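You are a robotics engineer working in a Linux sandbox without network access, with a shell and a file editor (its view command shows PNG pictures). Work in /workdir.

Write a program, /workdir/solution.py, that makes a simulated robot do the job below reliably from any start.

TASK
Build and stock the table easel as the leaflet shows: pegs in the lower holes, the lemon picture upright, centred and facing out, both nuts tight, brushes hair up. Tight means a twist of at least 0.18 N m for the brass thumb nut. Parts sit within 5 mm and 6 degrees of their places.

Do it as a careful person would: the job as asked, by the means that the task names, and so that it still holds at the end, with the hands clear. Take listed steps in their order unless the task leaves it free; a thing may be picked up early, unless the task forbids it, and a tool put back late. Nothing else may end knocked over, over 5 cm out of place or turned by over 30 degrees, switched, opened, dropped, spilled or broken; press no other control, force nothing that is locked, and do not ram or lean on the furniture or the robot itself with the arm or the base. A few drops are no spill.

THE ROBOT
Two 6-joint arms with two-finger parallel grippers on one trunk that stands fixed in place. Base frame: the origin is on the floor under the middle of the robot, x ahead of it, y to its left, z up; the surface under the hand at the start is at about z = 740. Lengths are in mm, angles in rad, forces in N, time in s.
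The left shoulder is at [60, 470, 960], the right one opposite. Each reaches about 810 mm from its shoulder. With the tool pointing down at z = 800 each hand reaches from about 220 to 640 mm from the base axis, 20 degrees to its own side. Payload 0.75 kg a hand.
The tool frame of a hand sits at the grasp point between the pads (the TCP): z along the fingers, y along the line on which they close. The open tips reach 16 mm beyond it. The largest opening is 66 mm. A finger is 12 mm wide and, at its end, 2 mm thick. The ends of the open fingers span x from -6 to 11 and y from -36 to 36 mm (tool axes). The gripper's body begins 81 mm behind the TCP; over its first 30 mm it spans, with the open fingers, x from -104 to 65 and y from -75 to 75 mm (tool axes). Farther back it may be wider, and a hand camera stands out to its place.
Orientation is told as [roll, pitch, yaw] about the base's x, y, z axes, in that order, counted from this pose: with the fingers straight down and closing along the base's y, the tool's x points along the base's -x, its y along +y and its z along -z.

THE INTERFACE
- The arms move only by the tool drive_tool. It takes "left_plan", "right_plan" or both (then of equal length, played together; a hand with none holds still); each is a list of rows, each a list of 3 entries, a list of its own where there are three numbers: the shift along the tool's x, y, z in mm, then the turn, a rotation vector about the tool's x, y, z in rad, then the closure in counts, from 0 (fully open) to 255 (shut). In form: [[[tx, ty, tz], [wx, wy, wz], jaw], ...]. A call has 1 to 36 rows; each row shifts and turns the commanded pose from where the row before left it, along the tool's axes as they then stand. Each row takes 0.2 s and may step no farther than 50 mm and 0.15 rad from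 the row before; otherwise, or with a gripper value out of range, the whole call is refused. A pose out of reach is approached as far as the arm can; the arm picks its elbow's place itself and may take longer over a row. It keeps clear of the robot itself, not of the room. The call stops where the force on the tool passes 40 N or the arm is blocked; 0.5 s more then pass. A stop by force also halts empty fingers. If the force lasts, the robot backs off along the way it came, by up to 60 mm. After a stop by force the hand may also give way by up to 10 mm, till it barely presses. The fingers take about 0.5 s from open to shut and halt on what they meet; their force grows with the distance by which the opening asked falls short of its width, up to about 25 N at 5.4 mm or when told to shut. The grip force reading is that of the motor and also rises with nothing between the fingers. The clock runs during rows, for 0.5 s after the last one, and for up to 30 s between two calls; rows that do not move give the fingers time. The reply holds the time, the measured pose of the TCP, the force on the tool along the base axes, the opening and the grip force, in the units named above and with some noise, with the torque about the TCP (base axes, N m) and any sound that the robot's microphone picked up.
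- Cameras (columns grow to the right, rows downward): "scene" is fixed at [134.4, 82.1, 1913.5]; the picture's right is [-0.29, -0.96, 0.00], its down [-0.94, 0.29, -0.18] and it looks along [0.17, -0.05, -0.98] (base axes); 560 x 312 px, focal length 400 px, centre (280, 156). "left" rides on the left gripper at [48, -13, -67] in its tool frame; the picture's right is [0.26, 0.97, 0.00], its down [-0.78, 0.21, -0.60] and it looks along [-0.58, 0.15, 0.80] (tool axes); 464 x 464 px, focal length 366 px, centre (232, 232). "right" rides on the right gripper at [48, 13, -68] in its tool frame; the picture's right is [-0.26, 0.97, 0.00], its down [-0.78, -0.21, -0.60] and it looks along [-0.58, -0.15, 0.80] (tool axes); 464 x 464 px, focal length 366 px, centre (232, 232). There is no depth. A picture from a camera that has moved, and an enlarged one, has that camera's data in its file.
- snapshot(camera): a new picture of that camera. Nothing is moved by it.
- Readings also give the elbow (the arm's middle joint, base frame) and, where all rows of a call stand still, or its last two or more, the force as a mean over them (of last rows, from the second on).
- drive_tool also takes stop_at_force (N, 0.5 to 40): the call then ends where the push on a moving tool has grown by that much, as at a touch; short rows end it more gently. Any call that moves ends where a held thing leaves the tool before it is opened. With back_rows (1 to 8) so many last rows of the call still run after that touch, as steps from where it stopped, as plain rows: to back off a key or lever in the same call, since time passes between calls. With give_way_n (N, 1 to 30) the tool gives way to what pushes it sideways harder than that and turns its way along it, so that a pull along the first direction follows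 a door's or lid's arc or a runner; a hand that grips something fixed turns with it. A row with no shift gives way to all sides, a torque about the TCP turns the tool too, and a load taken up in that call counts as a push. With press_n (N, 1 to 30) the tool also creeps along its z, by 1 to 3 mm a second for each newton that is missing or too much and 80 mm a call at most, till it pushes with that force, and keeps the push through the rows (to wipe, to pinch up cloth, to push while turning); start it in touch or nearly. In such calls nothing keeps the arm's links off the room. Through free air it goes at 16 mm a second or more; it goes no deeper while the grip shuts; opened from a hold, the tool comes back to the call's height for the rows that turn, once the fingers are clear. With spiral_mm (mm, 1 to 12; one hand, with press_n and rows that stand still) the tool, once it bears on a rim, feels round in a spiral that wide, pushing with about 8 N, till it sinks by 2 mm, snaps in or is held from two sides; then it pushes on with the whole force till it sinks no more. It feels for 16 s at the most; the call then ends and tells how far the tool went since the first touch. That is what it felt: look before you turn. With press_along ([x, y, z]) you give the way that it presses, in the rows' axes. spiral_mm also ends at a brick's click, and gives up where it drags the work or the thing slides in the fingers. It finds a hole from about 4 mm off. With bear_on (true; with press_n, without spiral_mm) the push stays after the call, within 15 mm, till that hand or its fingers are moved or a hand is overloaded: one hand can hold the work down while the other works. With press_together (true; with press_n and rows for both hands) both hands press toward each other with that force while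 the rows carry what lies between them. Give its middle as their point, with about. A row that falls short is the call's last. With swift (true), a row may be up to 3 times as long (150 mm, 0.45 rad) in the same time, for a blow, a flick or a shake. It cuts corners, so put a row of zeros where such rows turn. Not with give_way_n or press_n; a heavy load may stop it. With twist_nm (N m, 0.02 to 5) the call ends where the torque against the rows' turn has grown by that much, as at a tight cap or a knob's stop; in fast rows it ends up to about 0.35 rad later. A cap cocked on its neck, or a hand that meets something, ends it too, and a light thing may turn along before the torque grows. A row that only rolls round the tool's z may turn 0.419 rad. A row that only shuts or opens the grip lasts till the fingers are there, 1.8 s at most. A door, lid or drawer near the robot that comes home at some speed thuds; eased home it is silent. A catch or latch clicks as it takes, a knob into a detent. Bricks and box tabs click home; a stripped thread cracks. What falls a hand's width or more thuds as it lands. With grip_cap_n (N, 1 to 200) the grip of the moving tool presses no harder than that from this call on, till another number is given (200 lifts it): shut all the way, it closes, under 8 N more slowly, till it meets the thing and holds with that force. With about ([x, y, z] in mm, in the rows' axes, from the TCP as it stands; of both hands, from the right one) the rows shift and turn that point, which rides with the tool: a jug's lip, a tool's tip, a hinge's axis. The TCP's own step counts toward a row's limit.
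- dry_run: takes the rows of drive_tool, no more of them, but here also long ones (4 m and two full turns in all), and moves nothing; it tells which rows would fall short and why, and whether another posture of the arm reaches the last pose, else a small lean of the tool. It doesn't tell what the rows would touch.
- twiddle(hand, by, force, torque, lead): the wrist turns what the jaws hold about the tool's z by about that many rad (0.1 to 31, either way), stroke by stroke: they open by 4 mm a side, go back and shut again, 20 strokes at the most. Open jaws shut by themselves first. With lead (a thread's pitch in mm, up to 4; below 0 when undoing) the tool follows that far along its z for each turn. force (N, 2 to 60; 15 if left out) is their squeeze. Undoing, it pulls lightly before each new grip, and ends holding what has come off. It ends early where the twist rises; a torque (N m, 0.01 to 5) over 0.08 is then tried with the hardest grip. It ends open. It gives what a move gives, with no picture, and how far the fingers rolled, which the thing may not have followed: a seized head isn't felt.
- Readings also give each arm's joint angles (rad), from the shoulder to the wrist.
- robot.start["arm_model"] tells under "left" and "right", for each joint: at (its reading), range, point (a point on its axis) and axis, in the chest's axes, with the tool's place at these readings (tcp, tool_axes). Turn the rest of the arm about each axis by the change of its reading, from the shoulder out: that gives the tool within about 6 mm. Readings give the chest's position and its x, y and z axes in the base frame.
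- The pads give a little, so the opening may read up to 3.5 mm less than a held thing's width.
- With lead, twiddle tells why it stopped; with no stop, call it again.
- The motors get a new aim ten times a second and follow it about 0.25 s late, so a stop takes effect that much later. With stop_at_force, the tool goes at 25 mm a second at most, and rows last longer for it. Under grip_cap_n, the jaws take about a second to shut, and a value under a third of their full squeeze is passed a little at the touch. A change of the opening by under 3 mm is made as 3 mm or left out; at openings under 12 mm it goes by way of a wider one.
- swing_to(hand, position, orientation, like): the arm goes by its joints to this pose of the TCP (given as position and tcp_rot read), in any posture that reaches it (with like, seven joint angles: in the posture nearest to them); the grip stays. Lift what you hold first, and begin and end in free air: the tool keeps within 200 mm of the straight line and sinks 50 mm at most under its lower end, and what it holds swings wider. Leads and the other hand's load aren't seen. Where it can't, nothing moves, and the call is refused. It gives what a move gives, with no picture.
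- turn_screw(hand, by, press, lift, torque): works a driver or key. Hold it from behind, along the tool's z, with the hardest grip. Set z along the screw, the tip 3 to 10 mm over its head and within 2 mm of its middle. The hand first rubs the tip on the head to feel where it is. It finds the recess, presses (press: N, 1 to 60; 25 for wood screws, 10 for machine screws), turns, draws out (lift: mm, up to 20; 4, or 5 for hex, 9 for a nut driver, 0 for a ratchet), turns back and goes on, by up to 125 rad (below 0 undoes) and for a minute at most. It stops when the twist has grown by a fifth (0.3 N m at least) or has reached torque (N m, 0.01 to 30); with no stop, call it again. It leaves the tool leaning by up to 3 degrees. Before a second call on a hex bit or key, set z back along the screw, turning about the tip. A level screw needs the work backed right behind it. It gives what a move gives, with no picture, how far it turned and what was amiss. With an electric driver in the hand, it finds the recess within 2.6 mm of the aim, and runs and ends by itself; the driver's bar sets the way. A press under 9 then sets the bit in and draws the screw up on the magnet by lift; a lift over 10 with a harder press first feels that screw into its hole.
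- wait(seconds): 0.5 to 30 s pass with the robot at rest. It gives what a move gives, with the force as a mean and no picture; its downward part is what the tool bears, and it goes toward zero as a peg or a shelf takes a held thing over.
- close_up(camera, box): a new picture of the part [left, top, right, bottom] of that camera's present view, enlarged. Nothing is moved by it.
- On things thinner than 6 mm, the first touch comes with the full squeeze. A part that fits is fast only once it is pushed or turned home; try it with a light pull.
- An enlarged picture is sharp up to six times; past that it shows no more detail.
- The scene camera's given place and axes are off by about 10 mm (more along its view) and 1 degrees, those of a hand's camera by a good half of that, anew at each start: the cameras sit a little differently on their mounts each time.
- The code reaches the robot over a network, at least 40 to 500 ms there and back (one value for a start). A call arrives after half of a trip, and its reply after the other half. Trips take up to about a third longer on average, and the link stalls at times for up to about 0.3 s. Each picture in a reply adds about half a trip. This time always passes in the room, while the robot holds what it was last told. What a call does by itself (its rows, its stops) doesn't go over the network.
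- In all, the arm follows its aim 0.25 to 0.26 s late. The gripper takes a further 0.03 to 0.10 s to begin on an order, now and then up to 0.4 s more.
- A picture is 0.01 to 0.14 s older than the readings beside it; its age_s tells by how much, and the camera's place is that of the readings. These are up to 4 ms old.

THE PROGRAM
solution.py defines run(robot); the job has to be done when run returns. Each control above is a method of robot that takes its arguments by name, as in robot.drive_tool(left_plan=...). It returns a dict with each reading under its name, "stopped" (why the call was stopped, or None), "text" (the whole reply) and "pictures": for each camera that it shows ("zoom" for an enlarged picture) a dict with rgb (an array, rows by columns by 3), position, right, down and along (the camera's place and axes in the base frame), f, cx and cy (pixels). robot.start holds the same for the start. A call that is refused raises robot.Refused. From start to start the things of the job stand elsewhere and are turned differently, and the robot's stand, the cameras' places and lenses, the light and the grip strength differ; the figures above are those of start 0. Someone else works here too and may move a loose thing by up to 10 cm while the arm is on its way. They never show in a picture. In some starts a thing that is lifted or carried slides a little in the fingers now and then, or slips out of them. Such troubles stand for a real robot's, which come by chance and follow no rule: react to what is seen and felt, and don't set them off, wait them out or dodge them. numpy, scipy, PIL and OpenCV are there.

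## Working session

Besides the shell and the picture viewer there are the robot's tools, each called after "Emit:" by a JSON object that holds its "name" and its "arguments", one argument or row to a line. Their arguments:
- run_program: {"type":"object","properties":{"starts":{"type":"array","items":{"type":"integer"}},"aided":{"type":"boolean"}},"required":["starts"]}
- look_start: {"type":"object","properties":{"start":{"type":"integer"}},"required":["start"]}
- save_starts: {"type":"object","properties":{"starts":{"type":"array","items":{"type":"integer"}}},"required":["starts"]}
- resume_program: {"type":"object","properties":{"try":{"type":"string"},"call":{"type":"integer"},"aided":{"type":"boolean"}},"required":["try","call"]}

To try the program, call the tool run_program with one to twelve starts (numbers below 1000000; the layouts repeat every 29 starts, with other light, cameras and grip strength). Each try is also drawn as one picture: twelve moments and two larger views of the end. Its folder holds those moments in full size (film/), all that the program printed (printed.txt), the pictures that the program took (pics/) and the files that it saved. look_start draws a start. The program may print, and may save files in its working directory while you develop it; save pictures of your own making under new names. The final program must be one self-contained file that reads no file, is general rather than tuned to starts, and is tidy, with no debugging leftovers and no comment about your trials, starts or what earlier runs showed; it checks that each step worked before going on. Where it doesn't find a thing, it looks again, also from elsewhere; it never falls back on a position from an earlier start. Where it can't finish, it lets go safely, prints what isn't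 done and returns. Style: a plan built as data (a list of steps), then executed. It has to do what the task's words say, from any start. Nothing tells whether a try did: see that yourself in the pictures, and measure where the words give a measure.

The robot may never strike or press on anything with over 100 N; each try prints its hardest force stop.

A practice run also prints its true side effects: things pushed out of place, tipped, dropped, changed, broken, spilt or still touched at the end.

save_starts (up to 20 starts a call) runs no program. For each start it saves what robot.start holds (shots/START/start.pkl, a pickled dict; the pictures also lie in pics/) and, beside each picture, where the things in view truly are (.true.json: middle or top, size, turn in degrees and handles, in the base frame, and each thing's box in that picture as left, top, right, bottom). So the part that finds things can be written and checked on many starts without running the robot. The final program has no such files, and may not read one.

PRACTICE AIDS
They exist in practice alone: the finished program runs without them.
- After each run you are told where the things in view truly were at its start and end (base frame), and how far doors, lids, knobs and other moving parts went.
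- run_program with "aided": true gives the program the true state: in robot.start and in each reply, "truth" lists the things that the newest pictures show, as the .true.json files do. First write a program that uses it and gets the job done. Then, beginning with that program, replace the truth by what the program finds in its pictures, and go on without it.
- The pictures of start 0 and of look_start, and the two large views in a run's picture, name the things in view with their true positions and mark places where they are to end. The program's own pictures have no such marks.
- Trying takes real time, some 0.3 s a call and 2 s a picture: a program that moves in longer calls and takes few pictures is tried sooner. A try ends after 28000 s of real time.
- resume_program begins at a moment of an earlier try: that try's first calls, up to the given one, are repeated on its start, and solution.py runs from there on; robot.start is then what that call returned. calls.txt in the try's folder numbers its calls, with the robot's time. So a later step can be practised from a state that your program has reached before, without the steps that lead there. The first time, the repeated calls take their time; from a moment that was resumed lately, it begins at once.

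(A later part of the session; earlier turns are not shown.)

View /workdir/v/a.png

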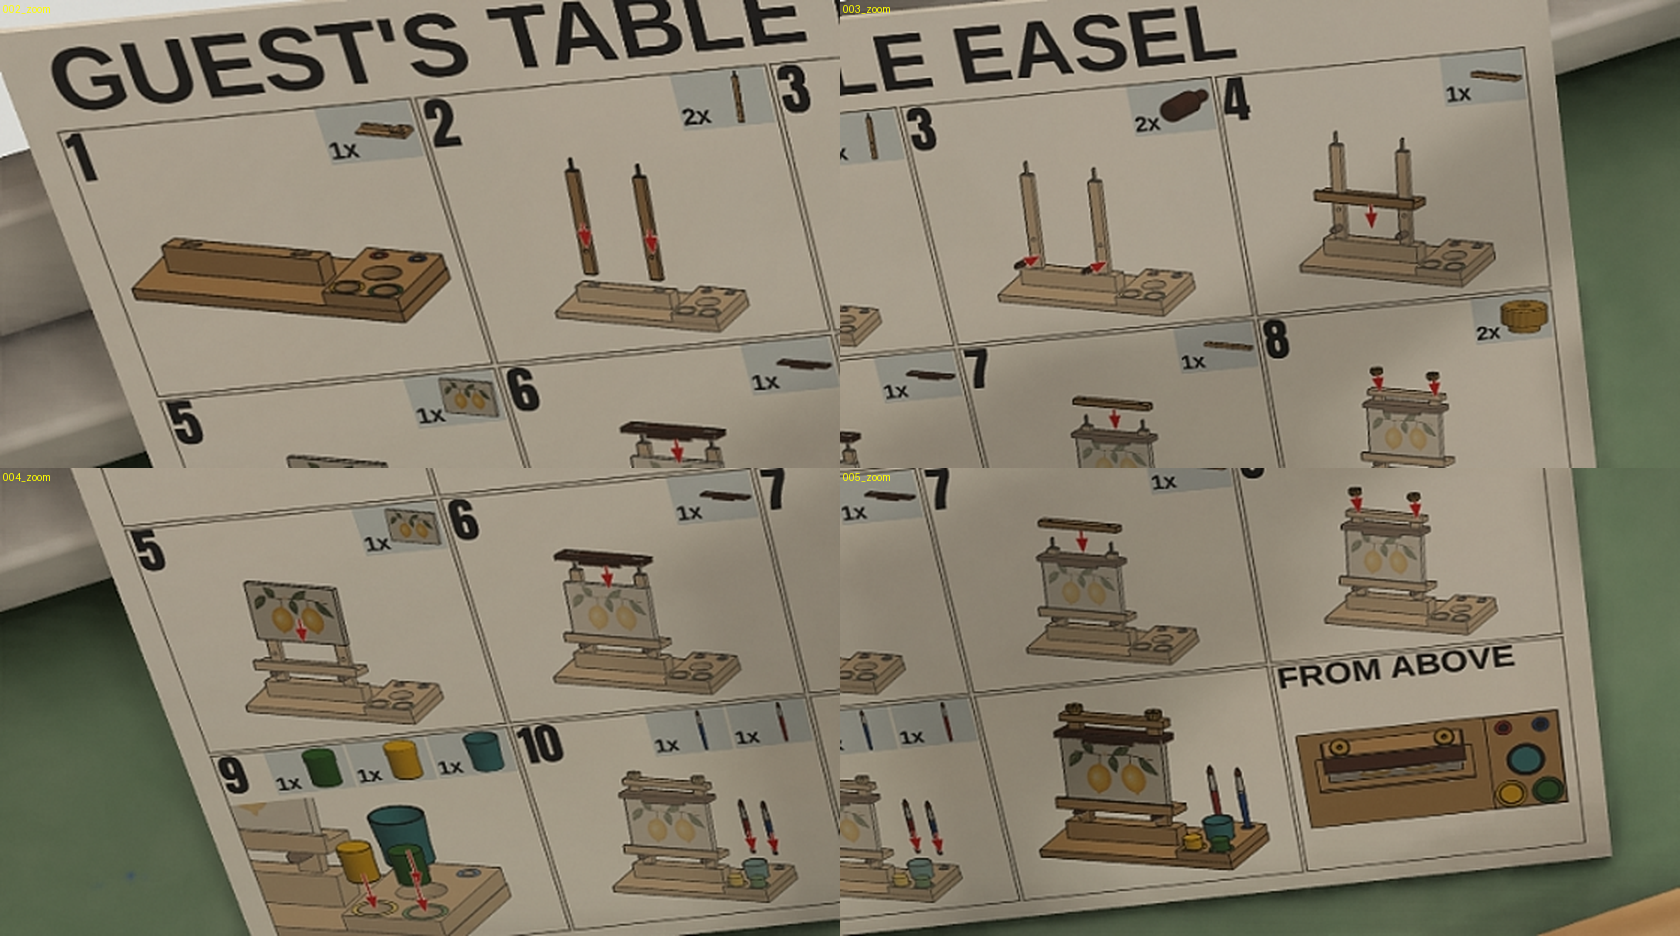

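View /workdir/v/b.png

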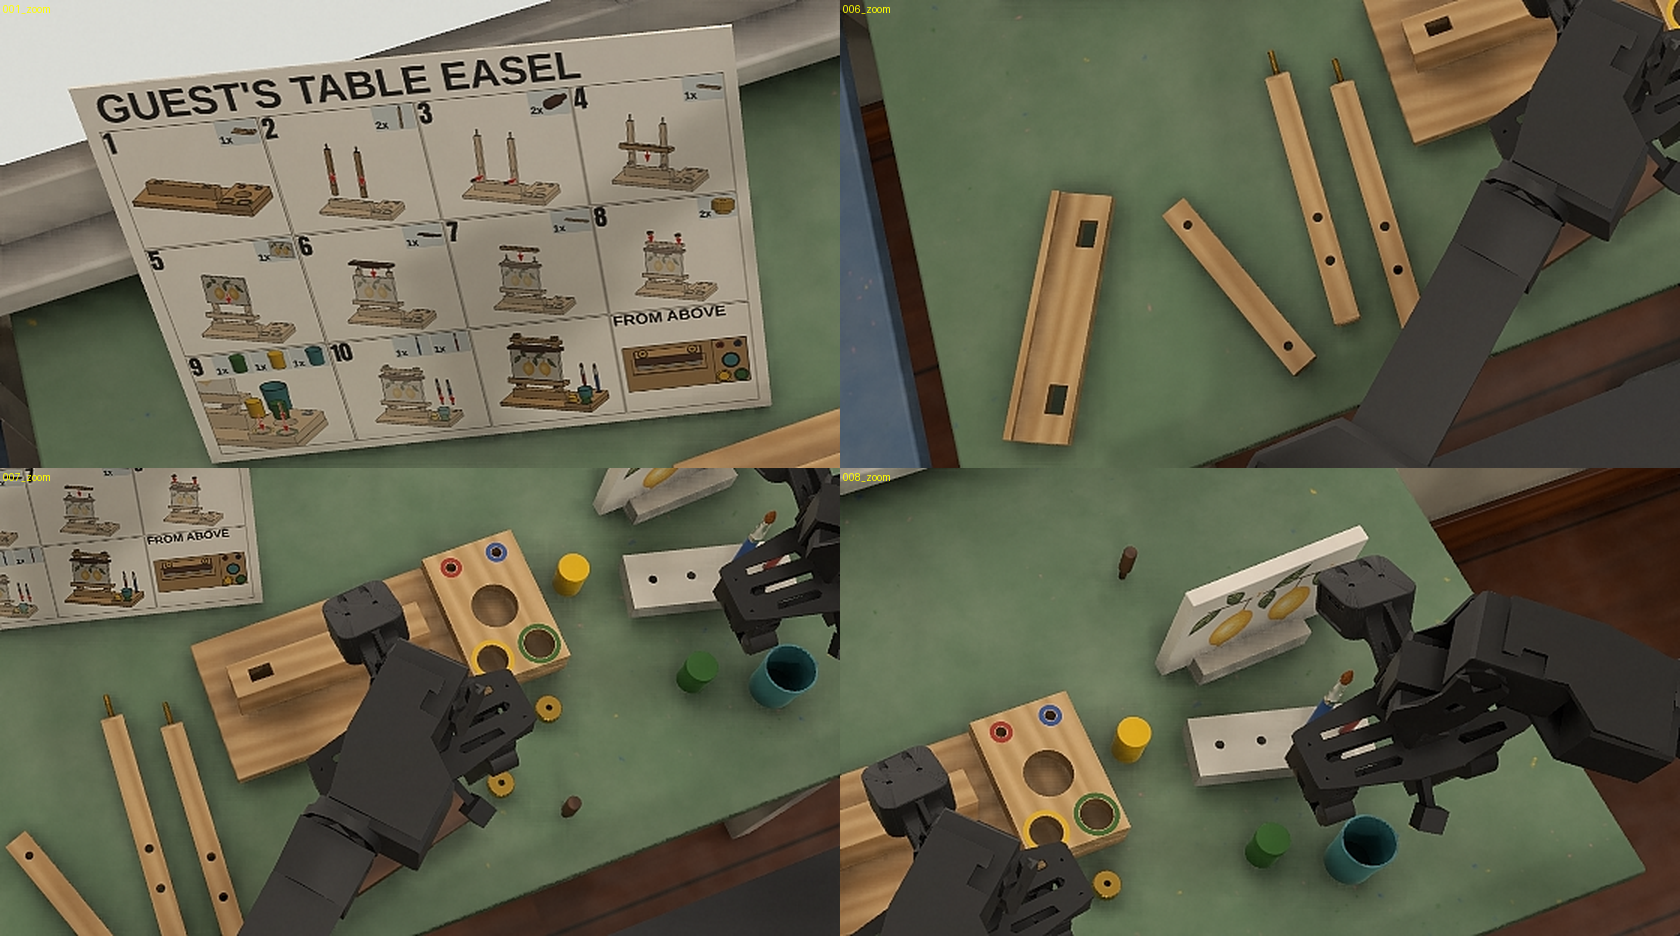

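```bash
cd /workdir; python3 - <<'E'
import pickle,numpy as np
from PIL import Image
M=Image.new('RGB',(560*3,312*4))
for s in range(20):
    st=pickle.load(open(f'shots/{s}/start.pkl','rb'))
    p=st['pictures']['scene']
    print(s,p['position'],p['along'],p['f'],p['rgb'].shape,st['pictures']['left']['f'],st['pictures']['right']['f'],st['chest position'],st['chest axes'][0],st['arm_model']['left']['point'][1],st['left_position'],st['right_position'])
    if s<12: M.paste(Image.fromarray(p['rgb']),((s%3)*560,(s//3)*312))
M.save('v/a.png')
E
```

```text
0 [ 134.4   82.1 1913.5] [ 0.175  -0.0533 -0.9831] 399.8 (312, 560, 3) 366.0 366.0 [-0.0, 0.0, 959.8] [1.0, 0.0, 0.0] [60.0, 470.0, 0.0] [349.9, 38.7, 957.7] [394.3, -337.0, 1051.3]
1 [ 114.   305.7 1869.4] [ 0.3388 -0.1194 -0.9332] 329.6 (312, 560, 3) 366.0 366.0 [-0.2, -0.0, 960.0] [1.0, 0.0, 0.0] [60.0, 470.0, 0.0] [315.5, 160.6, 1026.4] [325.0, -137.7, 1052.4]
2 [ 218.   126.  1954.3] [ 0.199  -0.1091 -0.9739] 396.9 (312, 560, 3) 366.0 366.0 [0.1, -0.0, 960.1] [1.0, 0.0, 0.0] [60.0, 470.0, 0.0] [282.8, 60.2, 1085.3] [362.7, -265.4, 1025.8]
3 [-138.7 -639.6 1895.9] [ 0.4231  0.4776 -0.77  ] 428.6 (312, 560, 3) 366.0 366.0 [-0.1, 0.1, 960.0] [1.0, 0.0, 0.0] [60.0, 470.0, 0.0] [315.9, 159.6, 1059.8] [260.1, -126.5, 1074.2]
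4 [   9.3  -86.5 2173.2] [ 0.2938  0.1202 -0.9483] 428.6 (312, 560, 3) 366.0 366.0 [-0.1, -0.1, 960.1] [1.0, 0.0, 0.0] [60.0, 470.0, 0.0] [272.2, 100.7, 1067.4] [371.0, -190.6, 985.2]
5 [ 111.6   83.5 1897.8] [ 0.3151  0.0242 -0.9488] 397.6 (312, 560, 3) 366.0 366.0 [0.0, -0.0, 960.1] [1.0, 0.0004, 0.0] [60.0, 470.0, 0.0] [343.8, 79.7, 997.1] [452.5, -327.2, 991.7]
6 [   2.6  492.3 2193.4] [ 0.2954 -0.2661 -0.9176] 428.6 (312, 560, 3) 366.0 366.0 [0.2, -0.2, 960.0] [1.0, 0.0, 0.0] [60.0, 470.0, 0.0] [338.3, 102.9, 1011.8] [321.9, -146.4, 1041.6]
7 [ 111.7  248.9 1872.5] [ 0.2688 -0.1961 -0.943 ] 375.0 (312, 560, 3) 366.0 366.0 [0.0, -0.1, 960.0] [1.0, 0.0, 0.0] [60.0, 470.0, 0.0] [351.6, 16.9, 956.9] [420.7, -382.5, 1020.0]
8 [ -40.1 -357.1 2177.1] [ 0.3331  0.2213 -0.9166] 413.4 (312, 560, 3) 366.0 366.0 [0.1, 0.1, 960.0] [1.0, 0.0, 0.0] [60.0, 470.0, 0.0] [287.1, 30.1, 1054.2] [375.1, -282.6, 987.0]
9 [ 251.6 1075.  1471.6] [ 0.1795 -0.74   -0.6482] 287.7 (312, 560, 3) 366.0 366.0 [-0.1, 0.0, 960.0] [1.0, 0.0, 0.0] [60.0, 470.0, 0.0] [319.4, 152.1, 1038.1] [327.2, -131.9, 1035.8]
10 [   7.8  187.8 2296.1] [ 0.2545 -0.0093 -0.967 ] 428.6 (312, 560, 3) 366.0 366.0 [-0.1, 0.1, 960.0] [1.0, 0.0, 0.0] [60.0, 470.0, 0.0] [260.8, 127.0, 1074.8] [336.7, -105.5, 1018.0]
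11 [ -283.8 -1181.7  2087.7] [ 0.4132  0.6089 -0.6772] 428.6 (312, 560, 3) 366.0 366.0 [-0.1, 0.1, 960.1] [1.0, 0.0, 0.0] [60.0, 470.0, 0.0] [348.7, 50.1, 957.6] [302.1, -184.3, 1084.1]
12 [  85.8 -169.8 1914. ] [ 0.2738  0.044  -0.9608] 428.6 (312, 560, 3) 366.0 366.0 [-0.1, 0.0, 960.1] [1.0, 0.0004, 0.0] [60.0, 470.0, 0.0] [343.8, 79.1, 1024.2] [339.5, -244.0, 1069.4]
13 [ 140.7 -138.9 1909.2] [ 0.244   0.1326 -0.9607] 323.1 (312, 560, 3) 366.0 366.0 [-0.0, -0.0, 960.1] [1.0, 0.0, 0.0] [60.0, 470.0, 0.0] [343.9, 80.3, 1024.5] [452.2, -300.8, 1002.2]
14 [ -49.6 -421.4 1687.7] [ 0.4357  0.4223 -0.7949] 332.1 (312, 560, 3) 366.0 366.0 [-0.0, 0.1, 960.2] [1.0, 0.0, 0.0] [60.0, 470.0, 0.0] [357.2, 217.4, 1001.0] [339.9, -91.5, 1026.3]
15 [ 220.5 -126.4 2039.6] [ 0.2499  0.096  -0.9635] 411.0 (312, 560, 3) 366.0 366.0 [-0.1, 0.1, 960.0] [1.0, 0.0, 0.0] [60.0, 470.0, 0.0] [337.6, 105.5, 1007.3] [276.9, -761.5, 1068.4]
16 [ 125.6  281.6 1949.9] [ 0.3    -0.0535 -0.9524] 428.6 (312, 560, 3) 366.0 366.0 [0.1, -0.0, 960.0] [1.0, 0.0004, 0.0] [60.0, 470.0, 0.0] [324.9, 139.9, 990.3] [373.8, -186.1, 1018.8]
17 [-100.9 -110.3 2196.9] [ 0.3316  0.133  -0.934 ] 381.6 (312, 560, 3) 366.0 366.0 [-0.0, -0.1, 960.1] [1.0, 0.0004, 0.0] [60.0, 470.0, 0.0] [281.1, 67.8, 1063.7] [315.3, -160.8, 1072.5]
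18 [ -94.1  379.8 2233. ] [ 0.2653 -0.1903 -0.9452] 428.6 (312, 560, 3) 366.0 366.0 [-0.1, 0.1, 959.9] [1.0, 0.0, 0.0] [60.0, 470.0, 0.0] [337.7, 105.5, 1041.3] [368.6, -195.8, 985.8]
19 [  49.   236.7 1882.7] [ 0.3422 -0.1711 -0.9239] 355.6 (312, 560, 3) 366.0 366.0 [-0.0, -0.1, 960.0] [1.0, 0.0, 0.0] [60.0, 470.0, 0.0] [279.1, 75.9, 1085.7] [462.4, -311.5, 984.1]
```

View /workdir/v/a.png

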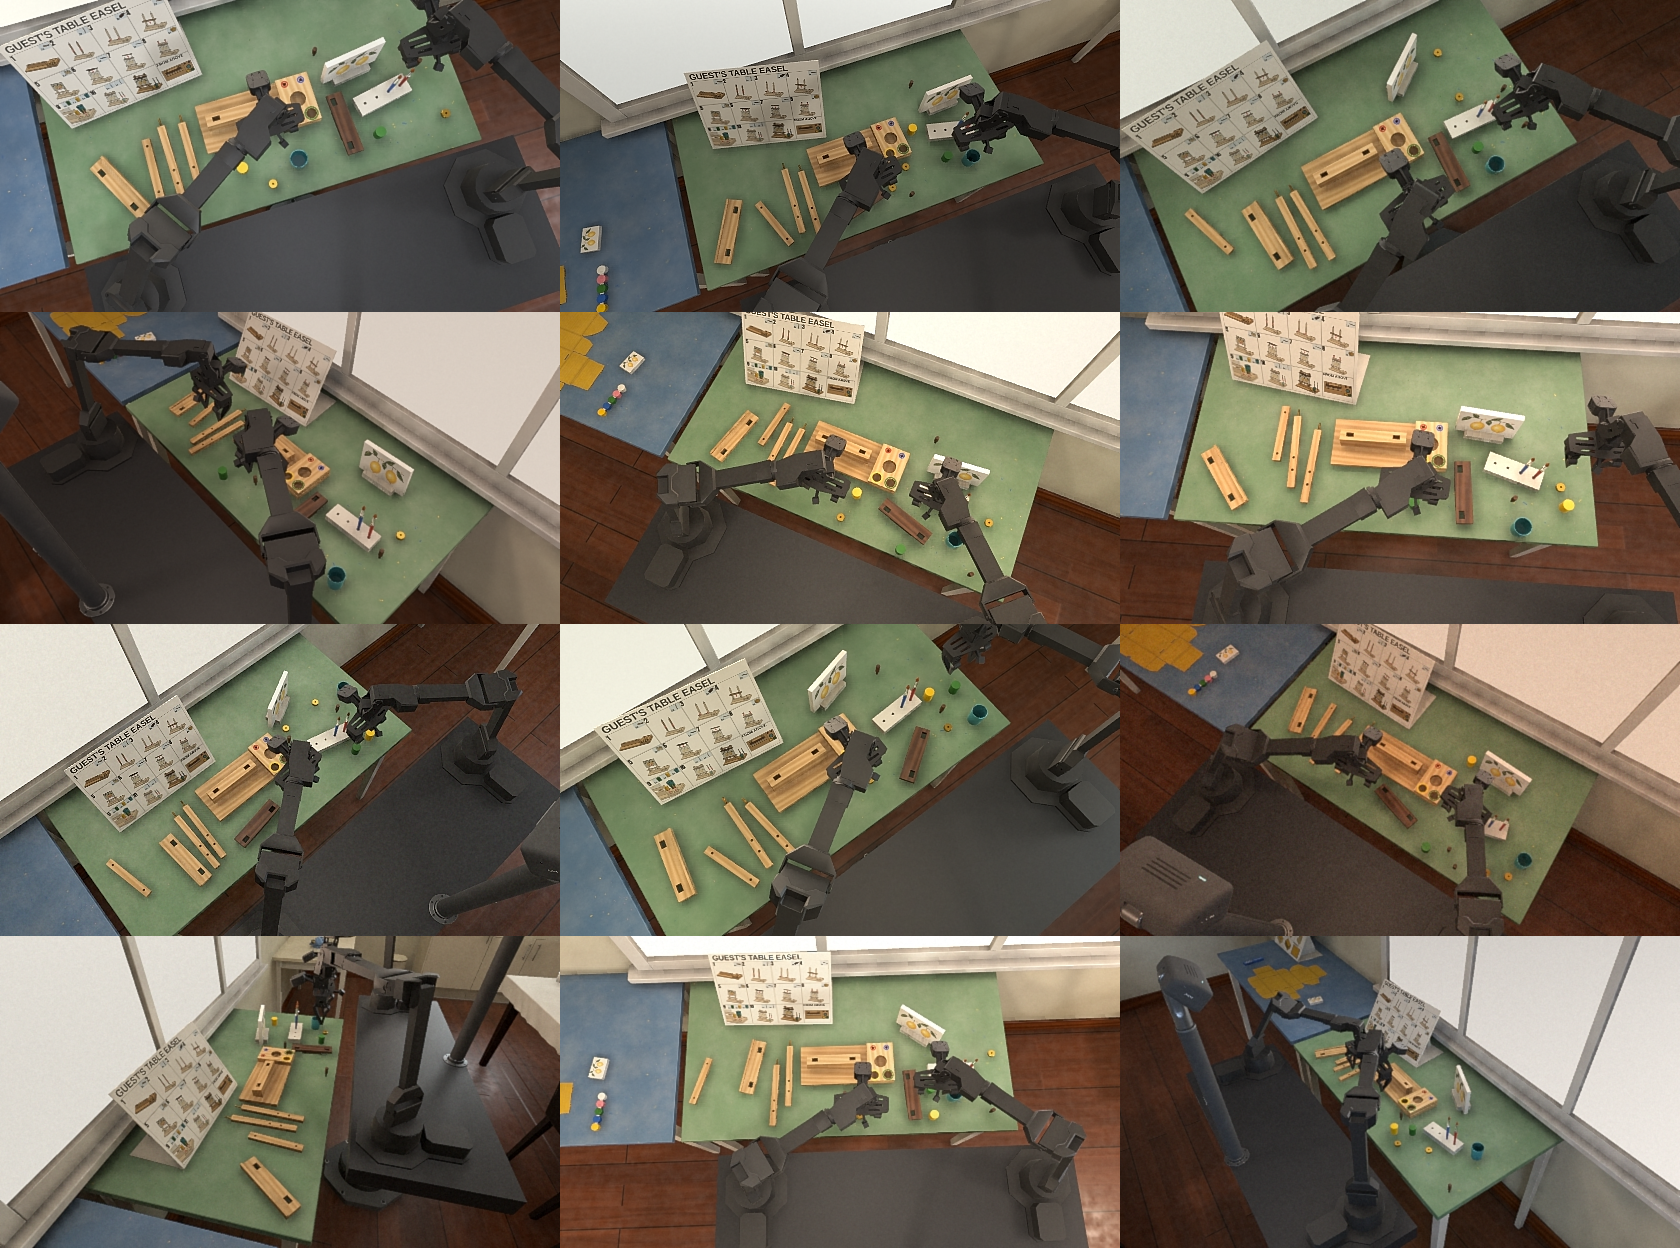

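```bash
cd /workdir; cat > kin.py <<'E'
import numpy as np
from scipy.spatial.transform import Rotation as Rot
DOWN=np.diag([-1.,1,-1])
SH={'left':np.array([60.,470,960]),'right':np.array([60.,-470,960])}
SG={'left':-1.,'right':1.}
LO=np.array([-3.054,-1.815,0.035,-3.054,-1.833,-3.054]);HI=np.array([3.054,1.222,3.107,3.054,2.199,3.054])
UA=np.array([59.55,0,300.]);FA=300.;HAND=199.8
def rx(a):c,s=np.cos(a),np.sin(a);return np.array([[1,0,0],[0,c,-s],[0,s,c]])
def ry(a):c,s=np.cos(a),np.sin(a);return np.array([[c,0,s],[0,1,0],[-s,0,c]])
def rz(a):c,s=np.cos(a),np.sin(a);return np.array([[c,-s,0],[s,c,0],[0,0,1]])
def pose(R=np.eye(3),p=(0,0,0)):
    T=np.eye(4);T[:3,:3]=R;T[:3,3]=p;return T
def inv(T): return pose(T[:3,:3].T,-T[:3,:3].T@T[:3,3])
def rpy2R(r): return rz(r[2])@ry(r[1])@rx(r[0])@DOWN
def R2rpy(R): return Rot.from_matrix(R@DOWN).as_euler('xyz')
def rv(R): return Rot.from_matrix(R).as_rotvec()
def vr(w): return Rot.from_rotvec(w).as_matrix()
def frames(h,q):
    s=SG[h];R1=rz(s*q[0]);R2=R1@ry(q[1]);e=SH[h]+R2@UA;R3=R2@ry(q[2]);w=e+R3[:,2]*FA
    R4=R3@rz(s*q[3]);R5=R4@ry(q[4]);R6=R5@rz(s*q[5])
    return [(SH[h],R1),(SH[h],R2),(e,R3),(w,R4),(w,R5),(w,R6)]
def fk(h,q):
    w,R=frames(h,q)[-1];return pose(R,w+R[:,2]*HAND)
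def ik(h,T):
    s=SG[h];w=T[:3,3]-T[:3,2]*HAND-SH[h];q1=np.arctan2(w[1],w[0]);r=np.hypot(w[0],w[1]);d=np.hypot(r,w[2])
    L=np.linalg.norm(UA);a0=np.arctan2(UA[0],UA[2]);c=(d*d-L*L-FA*FA)/(2*L*FA)
    if abs(c)>1:return []
    b=np.arccos(c);q2=np.arctan2(r,w[2])-np.arctan2(FA*np.sin(b),L+FA*c)-a0;q3=b+a0
    M=(rz(q1)@ry(q2+q3)).T@T[:3,:3];out=[]
    for g in(1,-1):
        q5=g*np.arccos(np.clip(M[2,2],-1,1));q4=np.arctan2(g*M[1,2],g*M[0,2]);q6=np.arctan2(g*M[2,1],-g*M[2,0])
        q=np.array([s*q1,q2,q3,s*q4,q5,s*q6])
        if (q>LO).all() and (q<HI).all():out.append(q)
    return out
def q6(a): return np.delete(np.array(a,float),2)
def q7(q): return [float(x) for x in np.insert(q,2,0.)]
def rpose(r,h): return pose(rpy2R(r[h+'_tcp_rot']),r[h+'_position'])
def rows_between(A,B,jaw,step=30,turn=0.12):
    d=np.linalg.norm(B[:3,3]-A[:3,3]);w=rv(A[:3,:3].T@B[:3,:3]);n=max(1,int(np.ceil(max(d/step,np.linalg.norm(w)/turn))))
    rows=[];P=A
    for i in range(1,n+1):
        N=pose(A[:3,:3]@vr(w*i/n),A[:3,3]+(B[:3,3]-A[:3,3])*i/n);D=inv(P)@N
        rows.append([D[:3,3].tolist(),rv(D[:3,:3]).tolist(),jaw]);P=N
    return rows
if __name__=='__main__':
    import pickle
    for s in range(5):
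        st=pickle.load(open(f'shots/{s}/start.pkl','rb'))
        for h in SH:
            q=q6(st['arm_model'][h]['at']);T=fk(h,q);Tr=rpose(st,h)
            print(h,np.round(T[:3,3]-Tr[:3,3],2),np.round(rv(T[:3,:3].T@Tr[:3,:3]),4),np.round(ik(h,T)[0]-q,5))
            p=st['pictures'][h];C=pose(np.array([p['right'],p['down'],p['along']]).T,p['position']);X=inv(T)@C
            print('   cam',np.round(X[:3,3],1),np.round(X[:3,:3].T,3).tolist())
E
python3 kin.py
cat > solution.py <<'E'
import sys;sys.path.insert(0,'/workdir')
import numpy as np,time
from kin import *
np.set_printoptions(precision=3,suppress=True,linewidth=200)
def show(tag,r,h='left'):
    print(tag,r['time'],r[h+'_position'],r[h+'_tcp_rot'],r[h+'_force'],r[h+'_wrist_torque'],r[h+'_joint angles'],r['stopped'],list(r.get('pictures',{})))
def run(robot):
    Z=[[0,0,0],[0,0,0],0]
    show('start',robot.start)
    for i in range(3):
        t=time.time();r=robot.drive_tool(left_plan=[Z]);show('zero',r);print(time.time()-t)
    print(r['text']); print(r.keys())
    for d in ([0,0,-30],[0,0,-30],[0,0,30],[0,0,30],[0,30,0],[0,-30,0],[30,0,0],[-30,0,0]):
        r=robot.drive_tool(left_plan=[[d,[0,0,0],0]]);show(str(d),r)
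    r=robot.wait(seconds=1);show('wait',r)
    for ax in range(3):
        for sg in (1,-1):
            for i in range(6):
                d=[0,0,0];d[ax]=sg*1.0
                r=robot.drive_tool(left_plan=[[d,[0,0,0],0]]);show(str(d),r)
    t=time.time();r=robot.snapshot(camera='left');print(r['text'],time.time()-t)
    r=robot.dry_run(left_plan=[[[-400,0,0],[0,0,0],0]]);print(r['text'])
    r=robot.swing_to(hand='left',position=[400,300,950],orientation=[0,0,0]);show('swing',r);print(r['text'])
    r=robot.drive_tool(left_plan=[Z]);show('zero',r)
E
```

```text
left [-0.09 -0.24  0.  ] [-0.0003 -0.0013 -0.0003] [ 0. -0.  0. -0. -0.  0.]
   cam [ 48.8 -12.5 -67.1] [[0.256, 0.967, 0.0], [-0.775, 0.206, -0.598], [-0.578, 0.153, 0.802]]
right [-0.03 -0.1   0.14] [ 0.0002 -0.0015  0.0008] [ 0.  0. -0.  0.  0.  0.]
   cam [ 47.4  12.8 -67.4] [[-0.257, 0.966, -0.0], [-0.775, -0.206, -0.598], [-0.578, -0.154, 0.802]]
left [-0.29  0.14 -0.04] [-0.001  -0.0017  0.0002] [-0.  0.  0.  0. -0. -0.]
   cam [ 47.  -12.9 -67.8] [[0.258, 0.966, -0.0], [-0.775, 0.207, -0.597], [-0.577, 0.154, 0.802]]
right [-0.17 -0.1  -0.09] [-0.0003 -0.0013  0.0014] [ 0.  0.  0.  0. -0. -0.]
   cam [ 47.7  12.1 -67.1] [[-0.256, 0.967, -0.0], [-0.775, -0.205, -0.597], [-0.578, -0.153, 0.802]]
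left [ 0.07  0.04 -0.04] [-0.0006 -0.0007 -0.0016] [ 0. -0.  0. -0. -0.  0.]
   cam [ 47.1 -12.4 -67.7] [[0.257, 0.966, 0.001], [-0.774, 0.207, -0.598], [-0.578, 0.153, 0.801]]
right [-0.02  0.02 -0.16] [-0.001  -0.0004  0.0018] [ 0.  0. -0.  0.  0.  0.]
   cam [ 47.2  12.1 -67.1] [[-0.256, 0.967, -0.0], [-0.775, -0.206, -0.598], [-0.578, -0.153, 0.801]]
left [-0.05  0.03 -0.11] [ 0.     -0.001  -0.0014] [ 0. -0.  0.  0. -0. -0.]
   cam [ 47.7 -12.7 -67.7] [[0.258, 0.966, -0.002], [-0.775, 0.205, -0.598], [-0.577, 0.156, 0.802]]
right [ 0.   -0.1  -0.11] [-0.0001 -0.0003  0.0006] [ 0.  0. -0. -0.  0.  0.]
   cam [ 47.7  12.8 -67.3] [[-0.256, 0.967, -0.003], [-0.776, -0.207, -0.596], [-0.577, -0.15, 0.803]]
left [-0.18 -0.1   0.03] [ 0.0001 -0.0008 -0.0012] [ 0.  0. -0. -0.  0.  0.]
   cam [ 47.7 -12.7 -67.7] [[0.259, 0.966, -0.001], [-0.775, 0.207, -0.597], [-0.576, 0.155, 0.802]]
right [-0.14 -0.16 -0.15] [ 0.0001 -0.0018  0.0011] [ 0.  0.  0.  0. -0.  0.]
   cam [ 47.2  12.8 -67.3] [[-0.255, 0.967, -0.0], [-0.776, -0.205, -0.596], [-0.577, -0.152, 0.803]]
```

Emit:
{"name": "run_program", "arguments": {
  "starts": [0]
}}

```text
start 0: the program ran to its end; ended at 53 s after 52 calls; force stops 0; side effects: none; picture: runs/004_start0/film.png
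truly, at the start (base frame, mm): easel upright middle [400.0, 275.0, 747.0], turned -90.0 degrees; ledge peg middle [596.0, -169.0, 763.0], turned 23.0 degrees; easel upright middle [408.0, 334.0, 747.0], turned -88.0 degrees; ledge peg middle [471.0, -458.0, 763.0], turned -23.0 degrees; canvas ledge middle [369.0, 493.0, 750.0], turned 29.0 degrees; small lemon canvas middle [517.0, -252.0, 811.0], turned -82.0 degrees; canvas clamp middle [360.0, -188.0, 750.0], turned 2.0 degrees; easel head rail middle [394.0, 390.0, 747.0], turned 0.0 degrees; teal water cup middle [292.0, -23.0, 768.0], turned 88.0 degrees; little yellow pot middle [317.0, 138.0, 760.0], turned 114.0 degrees; little green pot middle [300.0, -276.0, 760.0], turned 164.0 degrees; short red brush middle [420.0, -382.0, 819.0], turned -79.0 degrees; short blue brush middle [412.0, -342.0, 819.0], turned -79.0 degrees; brass thumb nut middle [249.0, 67.0, 748.0], turned -99.0 degrees; brass thumb nut middle [299.0, -487.0, 748.0], turned -147.0 degrees; easel base middle [464.0, 50.0, 767.0], turned -90.0 degrees
truly, at the end (base frame, mm): easel upright middle [400.0, 275.0, 747.0], turned -90.0 degrees; ledge peg middle [596.0, -169.0, 763.0], turned 23.0 degrees; easel upright middle [408.0, 334.0, 747.0], turned -88.0 degrees; ledge peg middle [471.0, -458.0, 763.0], turned -23.0 degrees; canvas ledge middle [369.0, 493.0, 750.0], turned 29.0 degrees; small lemon canvas middle [517.0, -252.0, 811.0], turned -82.0 degrees; canvas clamp middle [360.0, -188.0, 750.0], turned 2.0 degrees; easel head rail middle [394.0, 390.0, 747.0], turned 0.0 degrees; teal water cup middle [292.0, -23.0, 768.0], turned 88.0 degrees; little yellow pot middle [317.0, 138.0, 760.0], turned 114.0 degrees; little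 green pot middle [300.0, -276.0, 760.0], turned 164.0 degrees; short red brush middle [420.0, -382.0, 819.0], turned -79.0 degrees; short blue brush middle [412.0, -342.0, 819.0], turned -79.0 degrees; brass thumb nut middle [249.0, 67.0, 748.0], turned -99.0 degrees; brass thumb nut middle [299.0, -487.0, 748.0], turned -147.0 degrees; peg holder middle [409.0, -323.0, 752.0], turned -79.0 degrees
0.007] [-0.3, 0.5, 1.5] [0.03, 0.02, 0.0] [0.977, 0.623, 0.0, 0.983, 0.002, 1.55, 0.969] None []
[0, 0, 1.0] 41.9 [350.8, 38.9, 956.2] [0.011, 0.011, -0.007] [2.3, -2.5, 1.9] [0.07, 0.05, -0.02] [0.977, 0.623, 0.0, 0.99, 0.002, 1.543, 0.969] None []
[0, 0, 1.0] 42.9 [350.7, 38.9, 956.0] [0.012, 0.011, -0.007] [-2.1, 1.2, 1.1] [-0.01, 0.0, -0.02] [0.977, 0.623, 0.0, 0.99, 0.002, 1.543, 0.969] None []
[0, 0, -1.0] 43.9 [350.6, 39.1, 955.9] [0.012, 0.011, -0.007] [-2.8, 4.0, -0.4] [-0.07, 0.01, -0.04] [0.977, 0.623, 0.0, 0.99, 0.002, 1.545, 0.969] None []
[0, 0, -1.0] 44.8 [350.3, 39.4, 955.9] [0.014, 0.012, -0.007] [-1.9, 4.0, -0.9] [-0.07, -0.04, -0.01] [0.977, 0.625, 0.0, 0.99, 0.002, 1.546, 0.969] None []
[0, 0, -1.0] 45.8 [350.3, 39.4, 956.1] [0.016, 0.012, -0.007] [-1.9, 2.8, -1.0] [-0.06, -0.03, -0.03] [0.977, 0.625, 0.0, 0.99, 0.002, 1.548, 0.969] None []
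[0, 0, -1.0] 46.8 [349.7, 40.0, 956.2] [0.019, 0.016, -0.007] [-4.0, 5.6, -2.2] [-0.12, -0.05, -0.05] [0.977, 0.625, 0.0, 0.99, 0.002, 1.553, 0.969] None []
[0, 0, -1.0] 47.8 [349.5, 40.2, 956.8] [0.021, 0.016, -0.007] [-3.8, 4.7, -2.1] [-0.05, -0.05, -0.03] [0.977, 0.625, 0.0, 0.986, 0.002, 1.557, 0.969] None []
[0, 0, -1.0] 48.8 [349.4, 40.3, 956.9] [0.021, 0.017, -0.007] [-3.9, 5.3, -2.5] [-0.04, 0.0, -0.05] [0.977, 0.625, 0.0, 0.986, 0.002, 1.559, 0.969] None []
taken 0.9160056114196777
left hand would fall short: row 1 (row 1: the arm is stretched; short by 321.0 mm and 0.0 rad; no clear posture reaches the last pose from here)
swing 51.5 [398.5, 298.8, 939.6] [0.014, 0.028, 0.005] [5.3, -3.3, 0.4] [0.0, 0.02, 0.07] [0.468, 0.157, 0.0, 1.78, 0.002, 1.236, 0.471] None []
time: 51.5
left_position: [398.5, 298.8, 939.6]
left_tcp_rot: [0.014, 0.028, 0.005]
left_force: [5.3, -3.3, 0.4]
left_wrist_torque: [0.0, 0.02, 0.07]
left_grip_width: 66.0
left_grip_force: 0.1
left_joint angles: [0.468, 0.157, 0.0, 1.78, 0.002, 1.236, 0.471]
left_elbow: [154.0, 422.1, 1247.1]
right_position: [394.4, -336.8, 1051.7]
right_tcp_rot: [-0.009, 0.018, 0.005]
right_force: [-0.4, -0.5, 0.6]
right_wrist_torque: [0.03, -0.03, 0.01]
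right_grip_width: 66.0
right_grip_force: 0.0
right_joint angles: [0.379, 0.016, 0.0, 1.581, -0.002, 1.566, 0.374]
right_elbow: [120.1, -445.9, 1259.0]
chest position: [-0.0, 0.0, 959.8]
chest axes: [[1.0, 0.0, 0.0], [0.0, 1.0, 0.0], [0.0, 0.0, 1.0]]
zero 52.5 [398.2, 299.0, 939.4] [0.014, 0.028, 0.005] [4.8, -3.2, -0.2] [-0.01, 0.03, 0.08] [0.468, 0.155, 0.0, 1.784, 0.002, 1.234, 0.471] None []
```

```bash
cd /workdir; cat runs/004_start0/printed.txt | cut -c1-200 | head -90
```

```text
start 0.0 [349.9, 38.7, 957.7] [0.019, 0.014, -0.007] [0.3, -0.6, 0.6] [0.02, -0.04, 0.01] [0.979, 0.63, 0.0, 0.974, 0.002, 1.562, 0.97] None ['scene', 'right', 'left']
zero 0.9 [349.4, 39.0, 957.8] [0.021, 0.018, -0.007] [-2.6, 2.5, -0.7] [-0.04, -0.07, 0.0] [0.979, 0.63, 0.0, 0.974, 0.003, 1.564, 0.97] None []
0.519495964050293
zero 1.9 [349.4, 39.0, 957.8] [0.021, 0.018, -0.007] [-1.9, 3.5, -0.3] [-0.02, -0.06, 0.03] [0.979, 0.63, 0.0, 0.974, 0.003, 1.564, 0.97] None []
0.5581576824188232
zero 2.9 [349.5, 38.9, 957.9] [0.021, 0.018, -0.007] [-2.0, 2.7, -0.6] [-0.01, -0.07, 0.07] [0.979, 0.63, 0.0, 0.974, 0.003, 1.566, 0.97] None []
0.7228364944458008
time: 2.9
left_position: [349.5, 38.9, 957.9]
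left_tcp_rot: [0.021, 0.018, -0.007]
left_force: [-2.0, 2.7, -0.6]
left_mean force: [-1.85, 2.64, -0.91]
left_wrist_torque: [-0.01, -0.07, 0.07]
left_grip_width: 66.0
left_grip_force: 0.1
left_joint angles: [0.979, 0.63, 0.0, 0.974, 0.003, 1.566, 0.97]
left_elbow: [186.0, 283.0, 1167.1]
right_position: [394.3, -337.4, 1051.4]
right_tcp_rot: [-0.007, 0.018, 0.004]
right_force: [-1.2, -0.1, -0.9]
right_mean force: [-1.14, -0.61, -0.67]
right_wrist_torque: [0.08, -0.06, 0.05]
right_grip_width: 66.0
right_grip_force: 0.0
right_joint angles: [0.377, 0.014, 0.0, 1.583, 0.0, 1.564, 0.372]
right_elbow: [118.9, -446.9, 1259.0]
left joints allow a turn about the tool's z of: [4.014, -2.094]
chest position: [-0.0, 0.0, 959.8]
chest axes: [[1.0, 0.0, 0.0], [0.0, 1.0, 0.0], [0.0, 0.0, 1.0]]
dict_keys(['stopped', 'text', 'time', 'left_position', 'left_tcp_rot', 'left_force', 'left_mean force', 'left_wrist_torque', 'left_grip_width', 'left_grip_force', 'left_joint angles', 'left_elbow', 'r
[0, 0, -30] 4.0 [349.3, 38.9, 988.2] [0.019, 0.016, -0.007] [-4.9, 5.9, -1.7] [-0.01, -0.03, 0.04] [0.979, 0.63, 0.0, 0.873, 0.003, 1.665, 0.97] None []
[0, 0, -30] 5.0 [349.6, 38.6, 1019.2] [0.018, 0.016, -0.007] [-4.9, 7.9, -2.8] [-0.02, -0.06, 0.01] [0.979, 0.653, 0.0, 0.728, 0.003, 1.785, 0.97] None []
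[0, 0, 30] 6.0 [350.8, 37.1, 979.3] [0.032, 0.024, -0.007] [5.3, -8.8, 1.2] [0.04, -0.04, 0.02] [0.979, 0.656, 0.0, 0.855, 0.003, 1.67, 0.97] None []
[0, 0, 30] 7.0 [350.4, 37.4, 951.6] [0.028, 0.023, -0.007] [4.8, -7.2, 1.2] [0.03, 0.05, 0.02] [0.979, 0.646, 0.0, 0.965, 0.003, 1.566, 0.97] None []
[0, 30, 0] 8.0 [349.8, 66.5, 952.8] [0.025, 0.021, -0.002] [4.0, -6.7, 0.7] [-0.02, 0.03, 0.06] [0.948, 0.539, 0.0, 1.145, 0.003, 1.489, 0.942] None []
[0, -30, 0] 8.9 [348.4, 41.3, 959.9] [0.016, 0.014, -0.01] [-4.7, 6.9, -1.0] [-0.01, -0.03, -0.03] [0.977, 0.613, 0.0, 0.995, 0.003, 1.553, 0.965] None []
[30, 0, 0] 9.9 [321.2, 37.9, 951.9] [0.028, 0.019, -0.012] [3.5, -7.8, 0.5] [0.04, -0.04, -0.07] [1.026, 0.574, 0.0, 1.089, 0.003, 1.511, 1.012] None []
[-30, 0, 0] 10.9 [348.4, 39.1, 960.4] [0.016, 0.014, -0.002] [-4.3, 6.8, -2.0] [-0.09, 0.07, 0.07] [0.979, 0.621, 0.0, 0.981, 0.003, 1.562, 0.977] None []
wait 12.7 [349.1, 38.6, 960.4] [0.016, 0.014, -0.002] [-4.8, 6.1, -1.4] [-0.04, 0.01, 0.07] [0.979, 0.625, 0.0, 0.976, 0.003, 1.564, 0.976] None []
[1.0, 0, 0] 13.6 [349.2, 38.6, 960.5] [0.016, 0.014, -0.002] [-1.3, 3.3, -1.2] [0.02, 0.03, 0.0] [0.979, 0.625, 0.0, 0.974, 0.003, 1.564, 0.976] None []
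[1.0, 0, 0] 14.6 [349.3, 38.3, 960.4] [0.016, 0.012, -0.001] [1.5, -0.9, 1.6] [0.03, 0.02, 0.03] [0.979, 0.625, 0.0, 0.974, 0.003, 1.564, 0.976] None []
[1.0, 0, 0] 15.6 [349.4, 38.1, 960.0] [0.014, 0.012, -0.001] [2.5, -3.2, 1.6] [0.02, 0.06, 0.02] [0.979, 0.625, 0.0, 0.976, 0.003, 1.56, 0.976] None []
[1.0, 0, 0] 16.6 [349.1, 38.7, 958.3] [0.018, 0.014, -0.002] [2.6, -4.4, 1.0] [0.05, 0.04, 0.01] [0.979, 0.625, 0.0, 0.983, 0.003, 1.557, 0.976] None []
[1.0, 0, 0] 17.6 [347.5, 38.5, 956.4] [0.019, 0.016, -0.005] [4.3, -5.1, 2.2] [0.02, 0.02, -0.03] [0.983, 0.625, 0.0, 0.988, 0.003, 1.555, 0.976] None []
[1.0, 0, 0] 18.7 [347.4, 38.6, 956.4] [0.019, 0.016, -0.005] [3.7, -4.5, 1.1] [0.05, 0.09, -0.02] [0.983, 0.625, 0.0, 0.988, 0.003, 1.555, 0.976] None []
[-1.0, 0, 0] 19.7 [347.3, 38.6, 956.3] [0.019, 0.016, -0.005] [3.2, -4.0, 1.0] [0.05, 0.03, -0.02] [0.983, 0.625, 0.0, 0.99, 0.003, 1.553, 0.976] None []
[-1.0, 0, 0] 20.8 [347.2, 38.6, 956.3] [0.019, 0.016, -0.005] [3.5, -3.3, 1.7] [0.01, 0.03, -0.02] [0.983, 0.623, 0.0, 0.99, 0.003, 1.553, 0.976] None []
[-1.0, 0, 0] 21.7 [347.0, 38.8, 956.3] [0.021, 0.016, -0.005] [-1.2, 1.9, -0.4] [-0.07, -0.05, -0.01] [0.983, 0.623, 0.0, 0.99, 0.003, 1.555, 0.976] None []
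[-1.0, 0, 0] 22.7 [346.7, 39.3, 956.6] [0.023, 0.018, -0.005] [-3.2, 4.8, -2.3] [-0.04, -0.03, 0.05] [0.983, 0.623, 0.0, 0.99, 0.003, 1.559, 0.976] None []
[-1.0, 0, 0] 23.8 [346.8, 39.2, 956.7] [0.023, 0.018, -0.005] [-2.5, 3.9, -1.0] [0.0, 0.02, 0.07] [0.983, 0.623, 0.0, 0.988, 0.002, 1.559, 0.976] None []
[-1.0, 0, 0] 24.8 [347.2, 38.5, 957.8] [0.019, 0.016, -0.005] [-5.3, 6.2, -0.7] [-0.07, 0.01, 0.05] [0.983, 0.623, 0.0, 0.984, 0.002, 1.559, 0.976] None []
[0, 1.0, 0] 25.8 [347.3, 38.5, 957.9] [0.019, 0.016, -0.005] [-2.6, 2.4, -0.8] [-0.01, 0.0, 0.06] [0.983, 0.625, 0.0, 0.984, 0.002, 1.559, 0.976] None []
[0, 1.0, 0] 26.9 [347.5, 38.5, 958.0] [0.019, 0.016, -0.007] [0.4, 0.2, -0.2] [-0.01, -0.02, 0.05] [0.983, 0.625, 0.0, 0.983, 0.002, 1.559, 0.974] None []
[0, 1.0, 0] 27.8 [347.9, 38.7, 956.4] [0.019, 0.016, -0.007] [4.0, -5.5, 1.2] [0.05, 0.04, 0.02] [0.981, 0.625, 0.0, 0.988, 0.002, 1.553, 0.974] None []
[0, 1.0, 0] 28.8 [348.4, 39.9, 954.6] [0.021, 0.016, -0.007] [3.1, -6.8, 3.1] [0.04, 0.06, 0.06] [0.979, 0.625, 0.0, 0.995, 0.002, 1.55, 0.97] None []
[0, 1.0, 0] 29.8 [348.1, 40.4, 953.3] [0.023, 0.02, -0.007] [4.8, -6.6, 1.1] [0.04, 0.04, 0.03] [0.979, 0.623, 0.0, 1.0, 0.002, 1.548, 0.97] None []
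[0, 1.0, 0] 30.8 [348.9, 41.8, 952.5] [0.026, 0.019, -0.007] [4.1, -8.2, 1.1] [0.03, 0.04, 0.06] [0.977, 0.623, 0.0, 1.004, 0.002, 1.548, 0.969] None []
[0, -1.0, 0] 31.9 [349.1, 41.7, 952.5] [0.024, 0.019, -0.007] [3.1, -5.5, 0.5] [0.02, 0.06, 0.05] [0.977, 0.623, 0.0, 1.004, 0.002, 1.546, 0.969] None []
[0, -1.0, 0] 32.9 [349.1, 41.8, 952.6] [0.024, 0.019, -0.007] [0.9, -1.3, -0.6] [-0.03, -0.01, 0.02] [0.976, 0.623, 0.0, 1.004, 0.002, 1.546, 0.969] None []
[0, -1.0, 0] 33.9 [348.9, 42.1, 952.8] [0.026, 0.021, -0.007] [-1.1, 1.1, -1.6] [-0.05, -0.05, -0.03] [0.976, 0.623, 0.0, 1.004, 0.002, 1.548, 0.969] None []
[0, -1.0, 0] 34.9 [349.2, 41.6, 954.9] [0.025, 0.019, -0.007] [-2.0, 4.9, -1.6] [-0.02, -0.03, -0.01] [0.976, 0.623, 0.0, 0.997, 0.002, 1.553, 0.969] None []
[0, -1.0, 0] 35.9 [349.7, 40.9, 957.2] [0.021, 0.016, -0.007] [-3.3, 5.2, -2.4] [-0.06, -0.03, -0.03] [0.976, 0.623, 0.0, 0.99, 0.002, 1.557, 0.969] None []
[0, -1.0, 0] 36.9 [349.9, 40.4, 958.7] [0.019, 0.016, -0.007] [-5.0, 5.9, -1.3] [-0.09, -0.04, 0.0] [0.976, 0.623, 0.0, 0.984, 0.002, 1.56, 0.969] None []
[0, 0, 1.0] 37.9 [350.1, 40.0, 959.2] [0.018, 0.014, -0.007] [-2.6, 5.1, -2.3] [0.01, 0.0, -0.04] [0.976, 0.623, 0.0, 0.983, 0.002, 1.56, 0.969] None []
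[0, 0, 1.0] 38.9 [350.3, 39.5, 959.1] [0.016, 0.012, -0.007] [-3.0, 2.9, 0.1] [0.07, 0.02, -0.04] [0.976, 0.623, 0.0, 0.981, 0.002, 1.557, 0.969] None []
[0, 0, 1.0] 39.9 [350.9, 38.7, 959.0] [0.012, 0.011, -0.007] [-0.7, 0.6, 0.6] [0.02, 0.02, -0.02] [0.977, 0.623, 0.0, 0.981, 0.002, 1.553, 0.969] None []
[0, 0, 1.0] 40.9 [351.2, 38.2, 958.8] [0.011, 0.009, -0.007] [-0.3, 0.5, 1.5] [0.03, 0.02, 0.0] [0.977, 0.623, 0.0, 0.983, 0.002, 1.55, 0.969] None []
[0, 0, 1.0] 41.9 [350.8, 38.9, 956.2] [0.011, 0.011, -0.007] [2.3, -2.5, 1.9] [0.07, 0.05, -0.02] [0.977, 0.623, 0.0, 0.99, 0.002, 1.543, 0.969] None []
[0, 0, 1.0] 42.9 [350.7, 38.9, 956.0] [0.012, 0.011, -0.007] [-2.1, 1.2, 1.1] [-0.01, 0.0, -0.02] [0.977, 0.623, 0.0, 0.99, 0.002, 1.543, 0.969] None []
[0, 0, -1.0] 43.9 [350.6, 39.1, 955.9] [0.012, 0.011, -0.007] [-2.8, 4.0, -0.4] [-0.07, 0.01, -0.04] [0.977, 0.623, 0.0, 0.99, 0.002, 1.545, 0.969] None []
[0, 0, -1.0] 44.8 [350.3, 39.4, 955.9] [0.014, 0.012, -0.007] [-1.9, 4.0, -0.9] [-0.07, -0.04, -0.01] [0.977, 0.625, 0.0, 0.99, 0.002, 1.546, 0.969] None []
[0, 0, -1.0] 45.8 [350.3, 39.4, 956.1] [0.016, 0.012, -0.007] [-1.9, 2.8, -1.0] [-0.06, -0.03, -0.03] [0.977, 0.625, 0.0, 0.99, 0.002, 1.548, 0.969] None []
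[0, 0, -1.0] 46.8 [349.7, 40.0, 956.2] [0.019, 0.016, -0.007] [-4.0, 5.6, -2.2] [-0.12, -0.05, -0.05] [0.977, 0.625, 0.0, 0.99, 0.002, 1.553, 0.969] None []
[0, 0, -1.0] 47.8 [349.5, 40.2, 956.8] [0.021, 0.016, -0.007] [-3.8, 4.7, -2.1] [-0.05, -0.05, -0.03] [0.977, 0.625, 0.0, 0.986, 0.002, 1.557, 0.969] None []
[0, 0, -1.0] 48.8 [349.4, 40.3, 956.9] [0.021, 0.017, -0.007] [-3.9, 5.3, -2.5] [-0.04, 0.0, -0.05] [0.977, 0.625, 0.0, 0.986, 0.002, 1.559, 0.969] None []
taken 0.9160056114196777
left hand would fall short: row 1 (row 1: the arm is stretched; short by 321.0 mm and 0.0 rad; no clear posture reaches the last pose from here)
swing 51.5 [398.5, 298.8, 939.6] [0.014, 0.028, 0.005] [5.3, -3.3, 0.4] [0.0, 0.02, 0.07] [0.468, 0.157, 0.0, 1.78, 0.002, 1.236, 0.471] None []
time: 51.5
left_position: [398.5, 298.8, 939.6]
left_tcp_rot: [0.014, 0.028, 0.005]
left_force: [5.3, -3.3, 0.4]
left_wrist_torque: [0.0, 0.02, 0.07]
left_grip_width: 66.0
left_grip_force: 0.1
left_joint angles: [0.468, 0.157, 0.0, 1.78, 0.002, 1.236, 0.471]
left_elbow: [154.0, 422.1, 1247.1]
right_position: [394.4, -336.8, 1051.7]
right_tcp_rot: [-0.009, 0.018, 0.005]
right_force: [-0.4, -0.5, 0.6]
```

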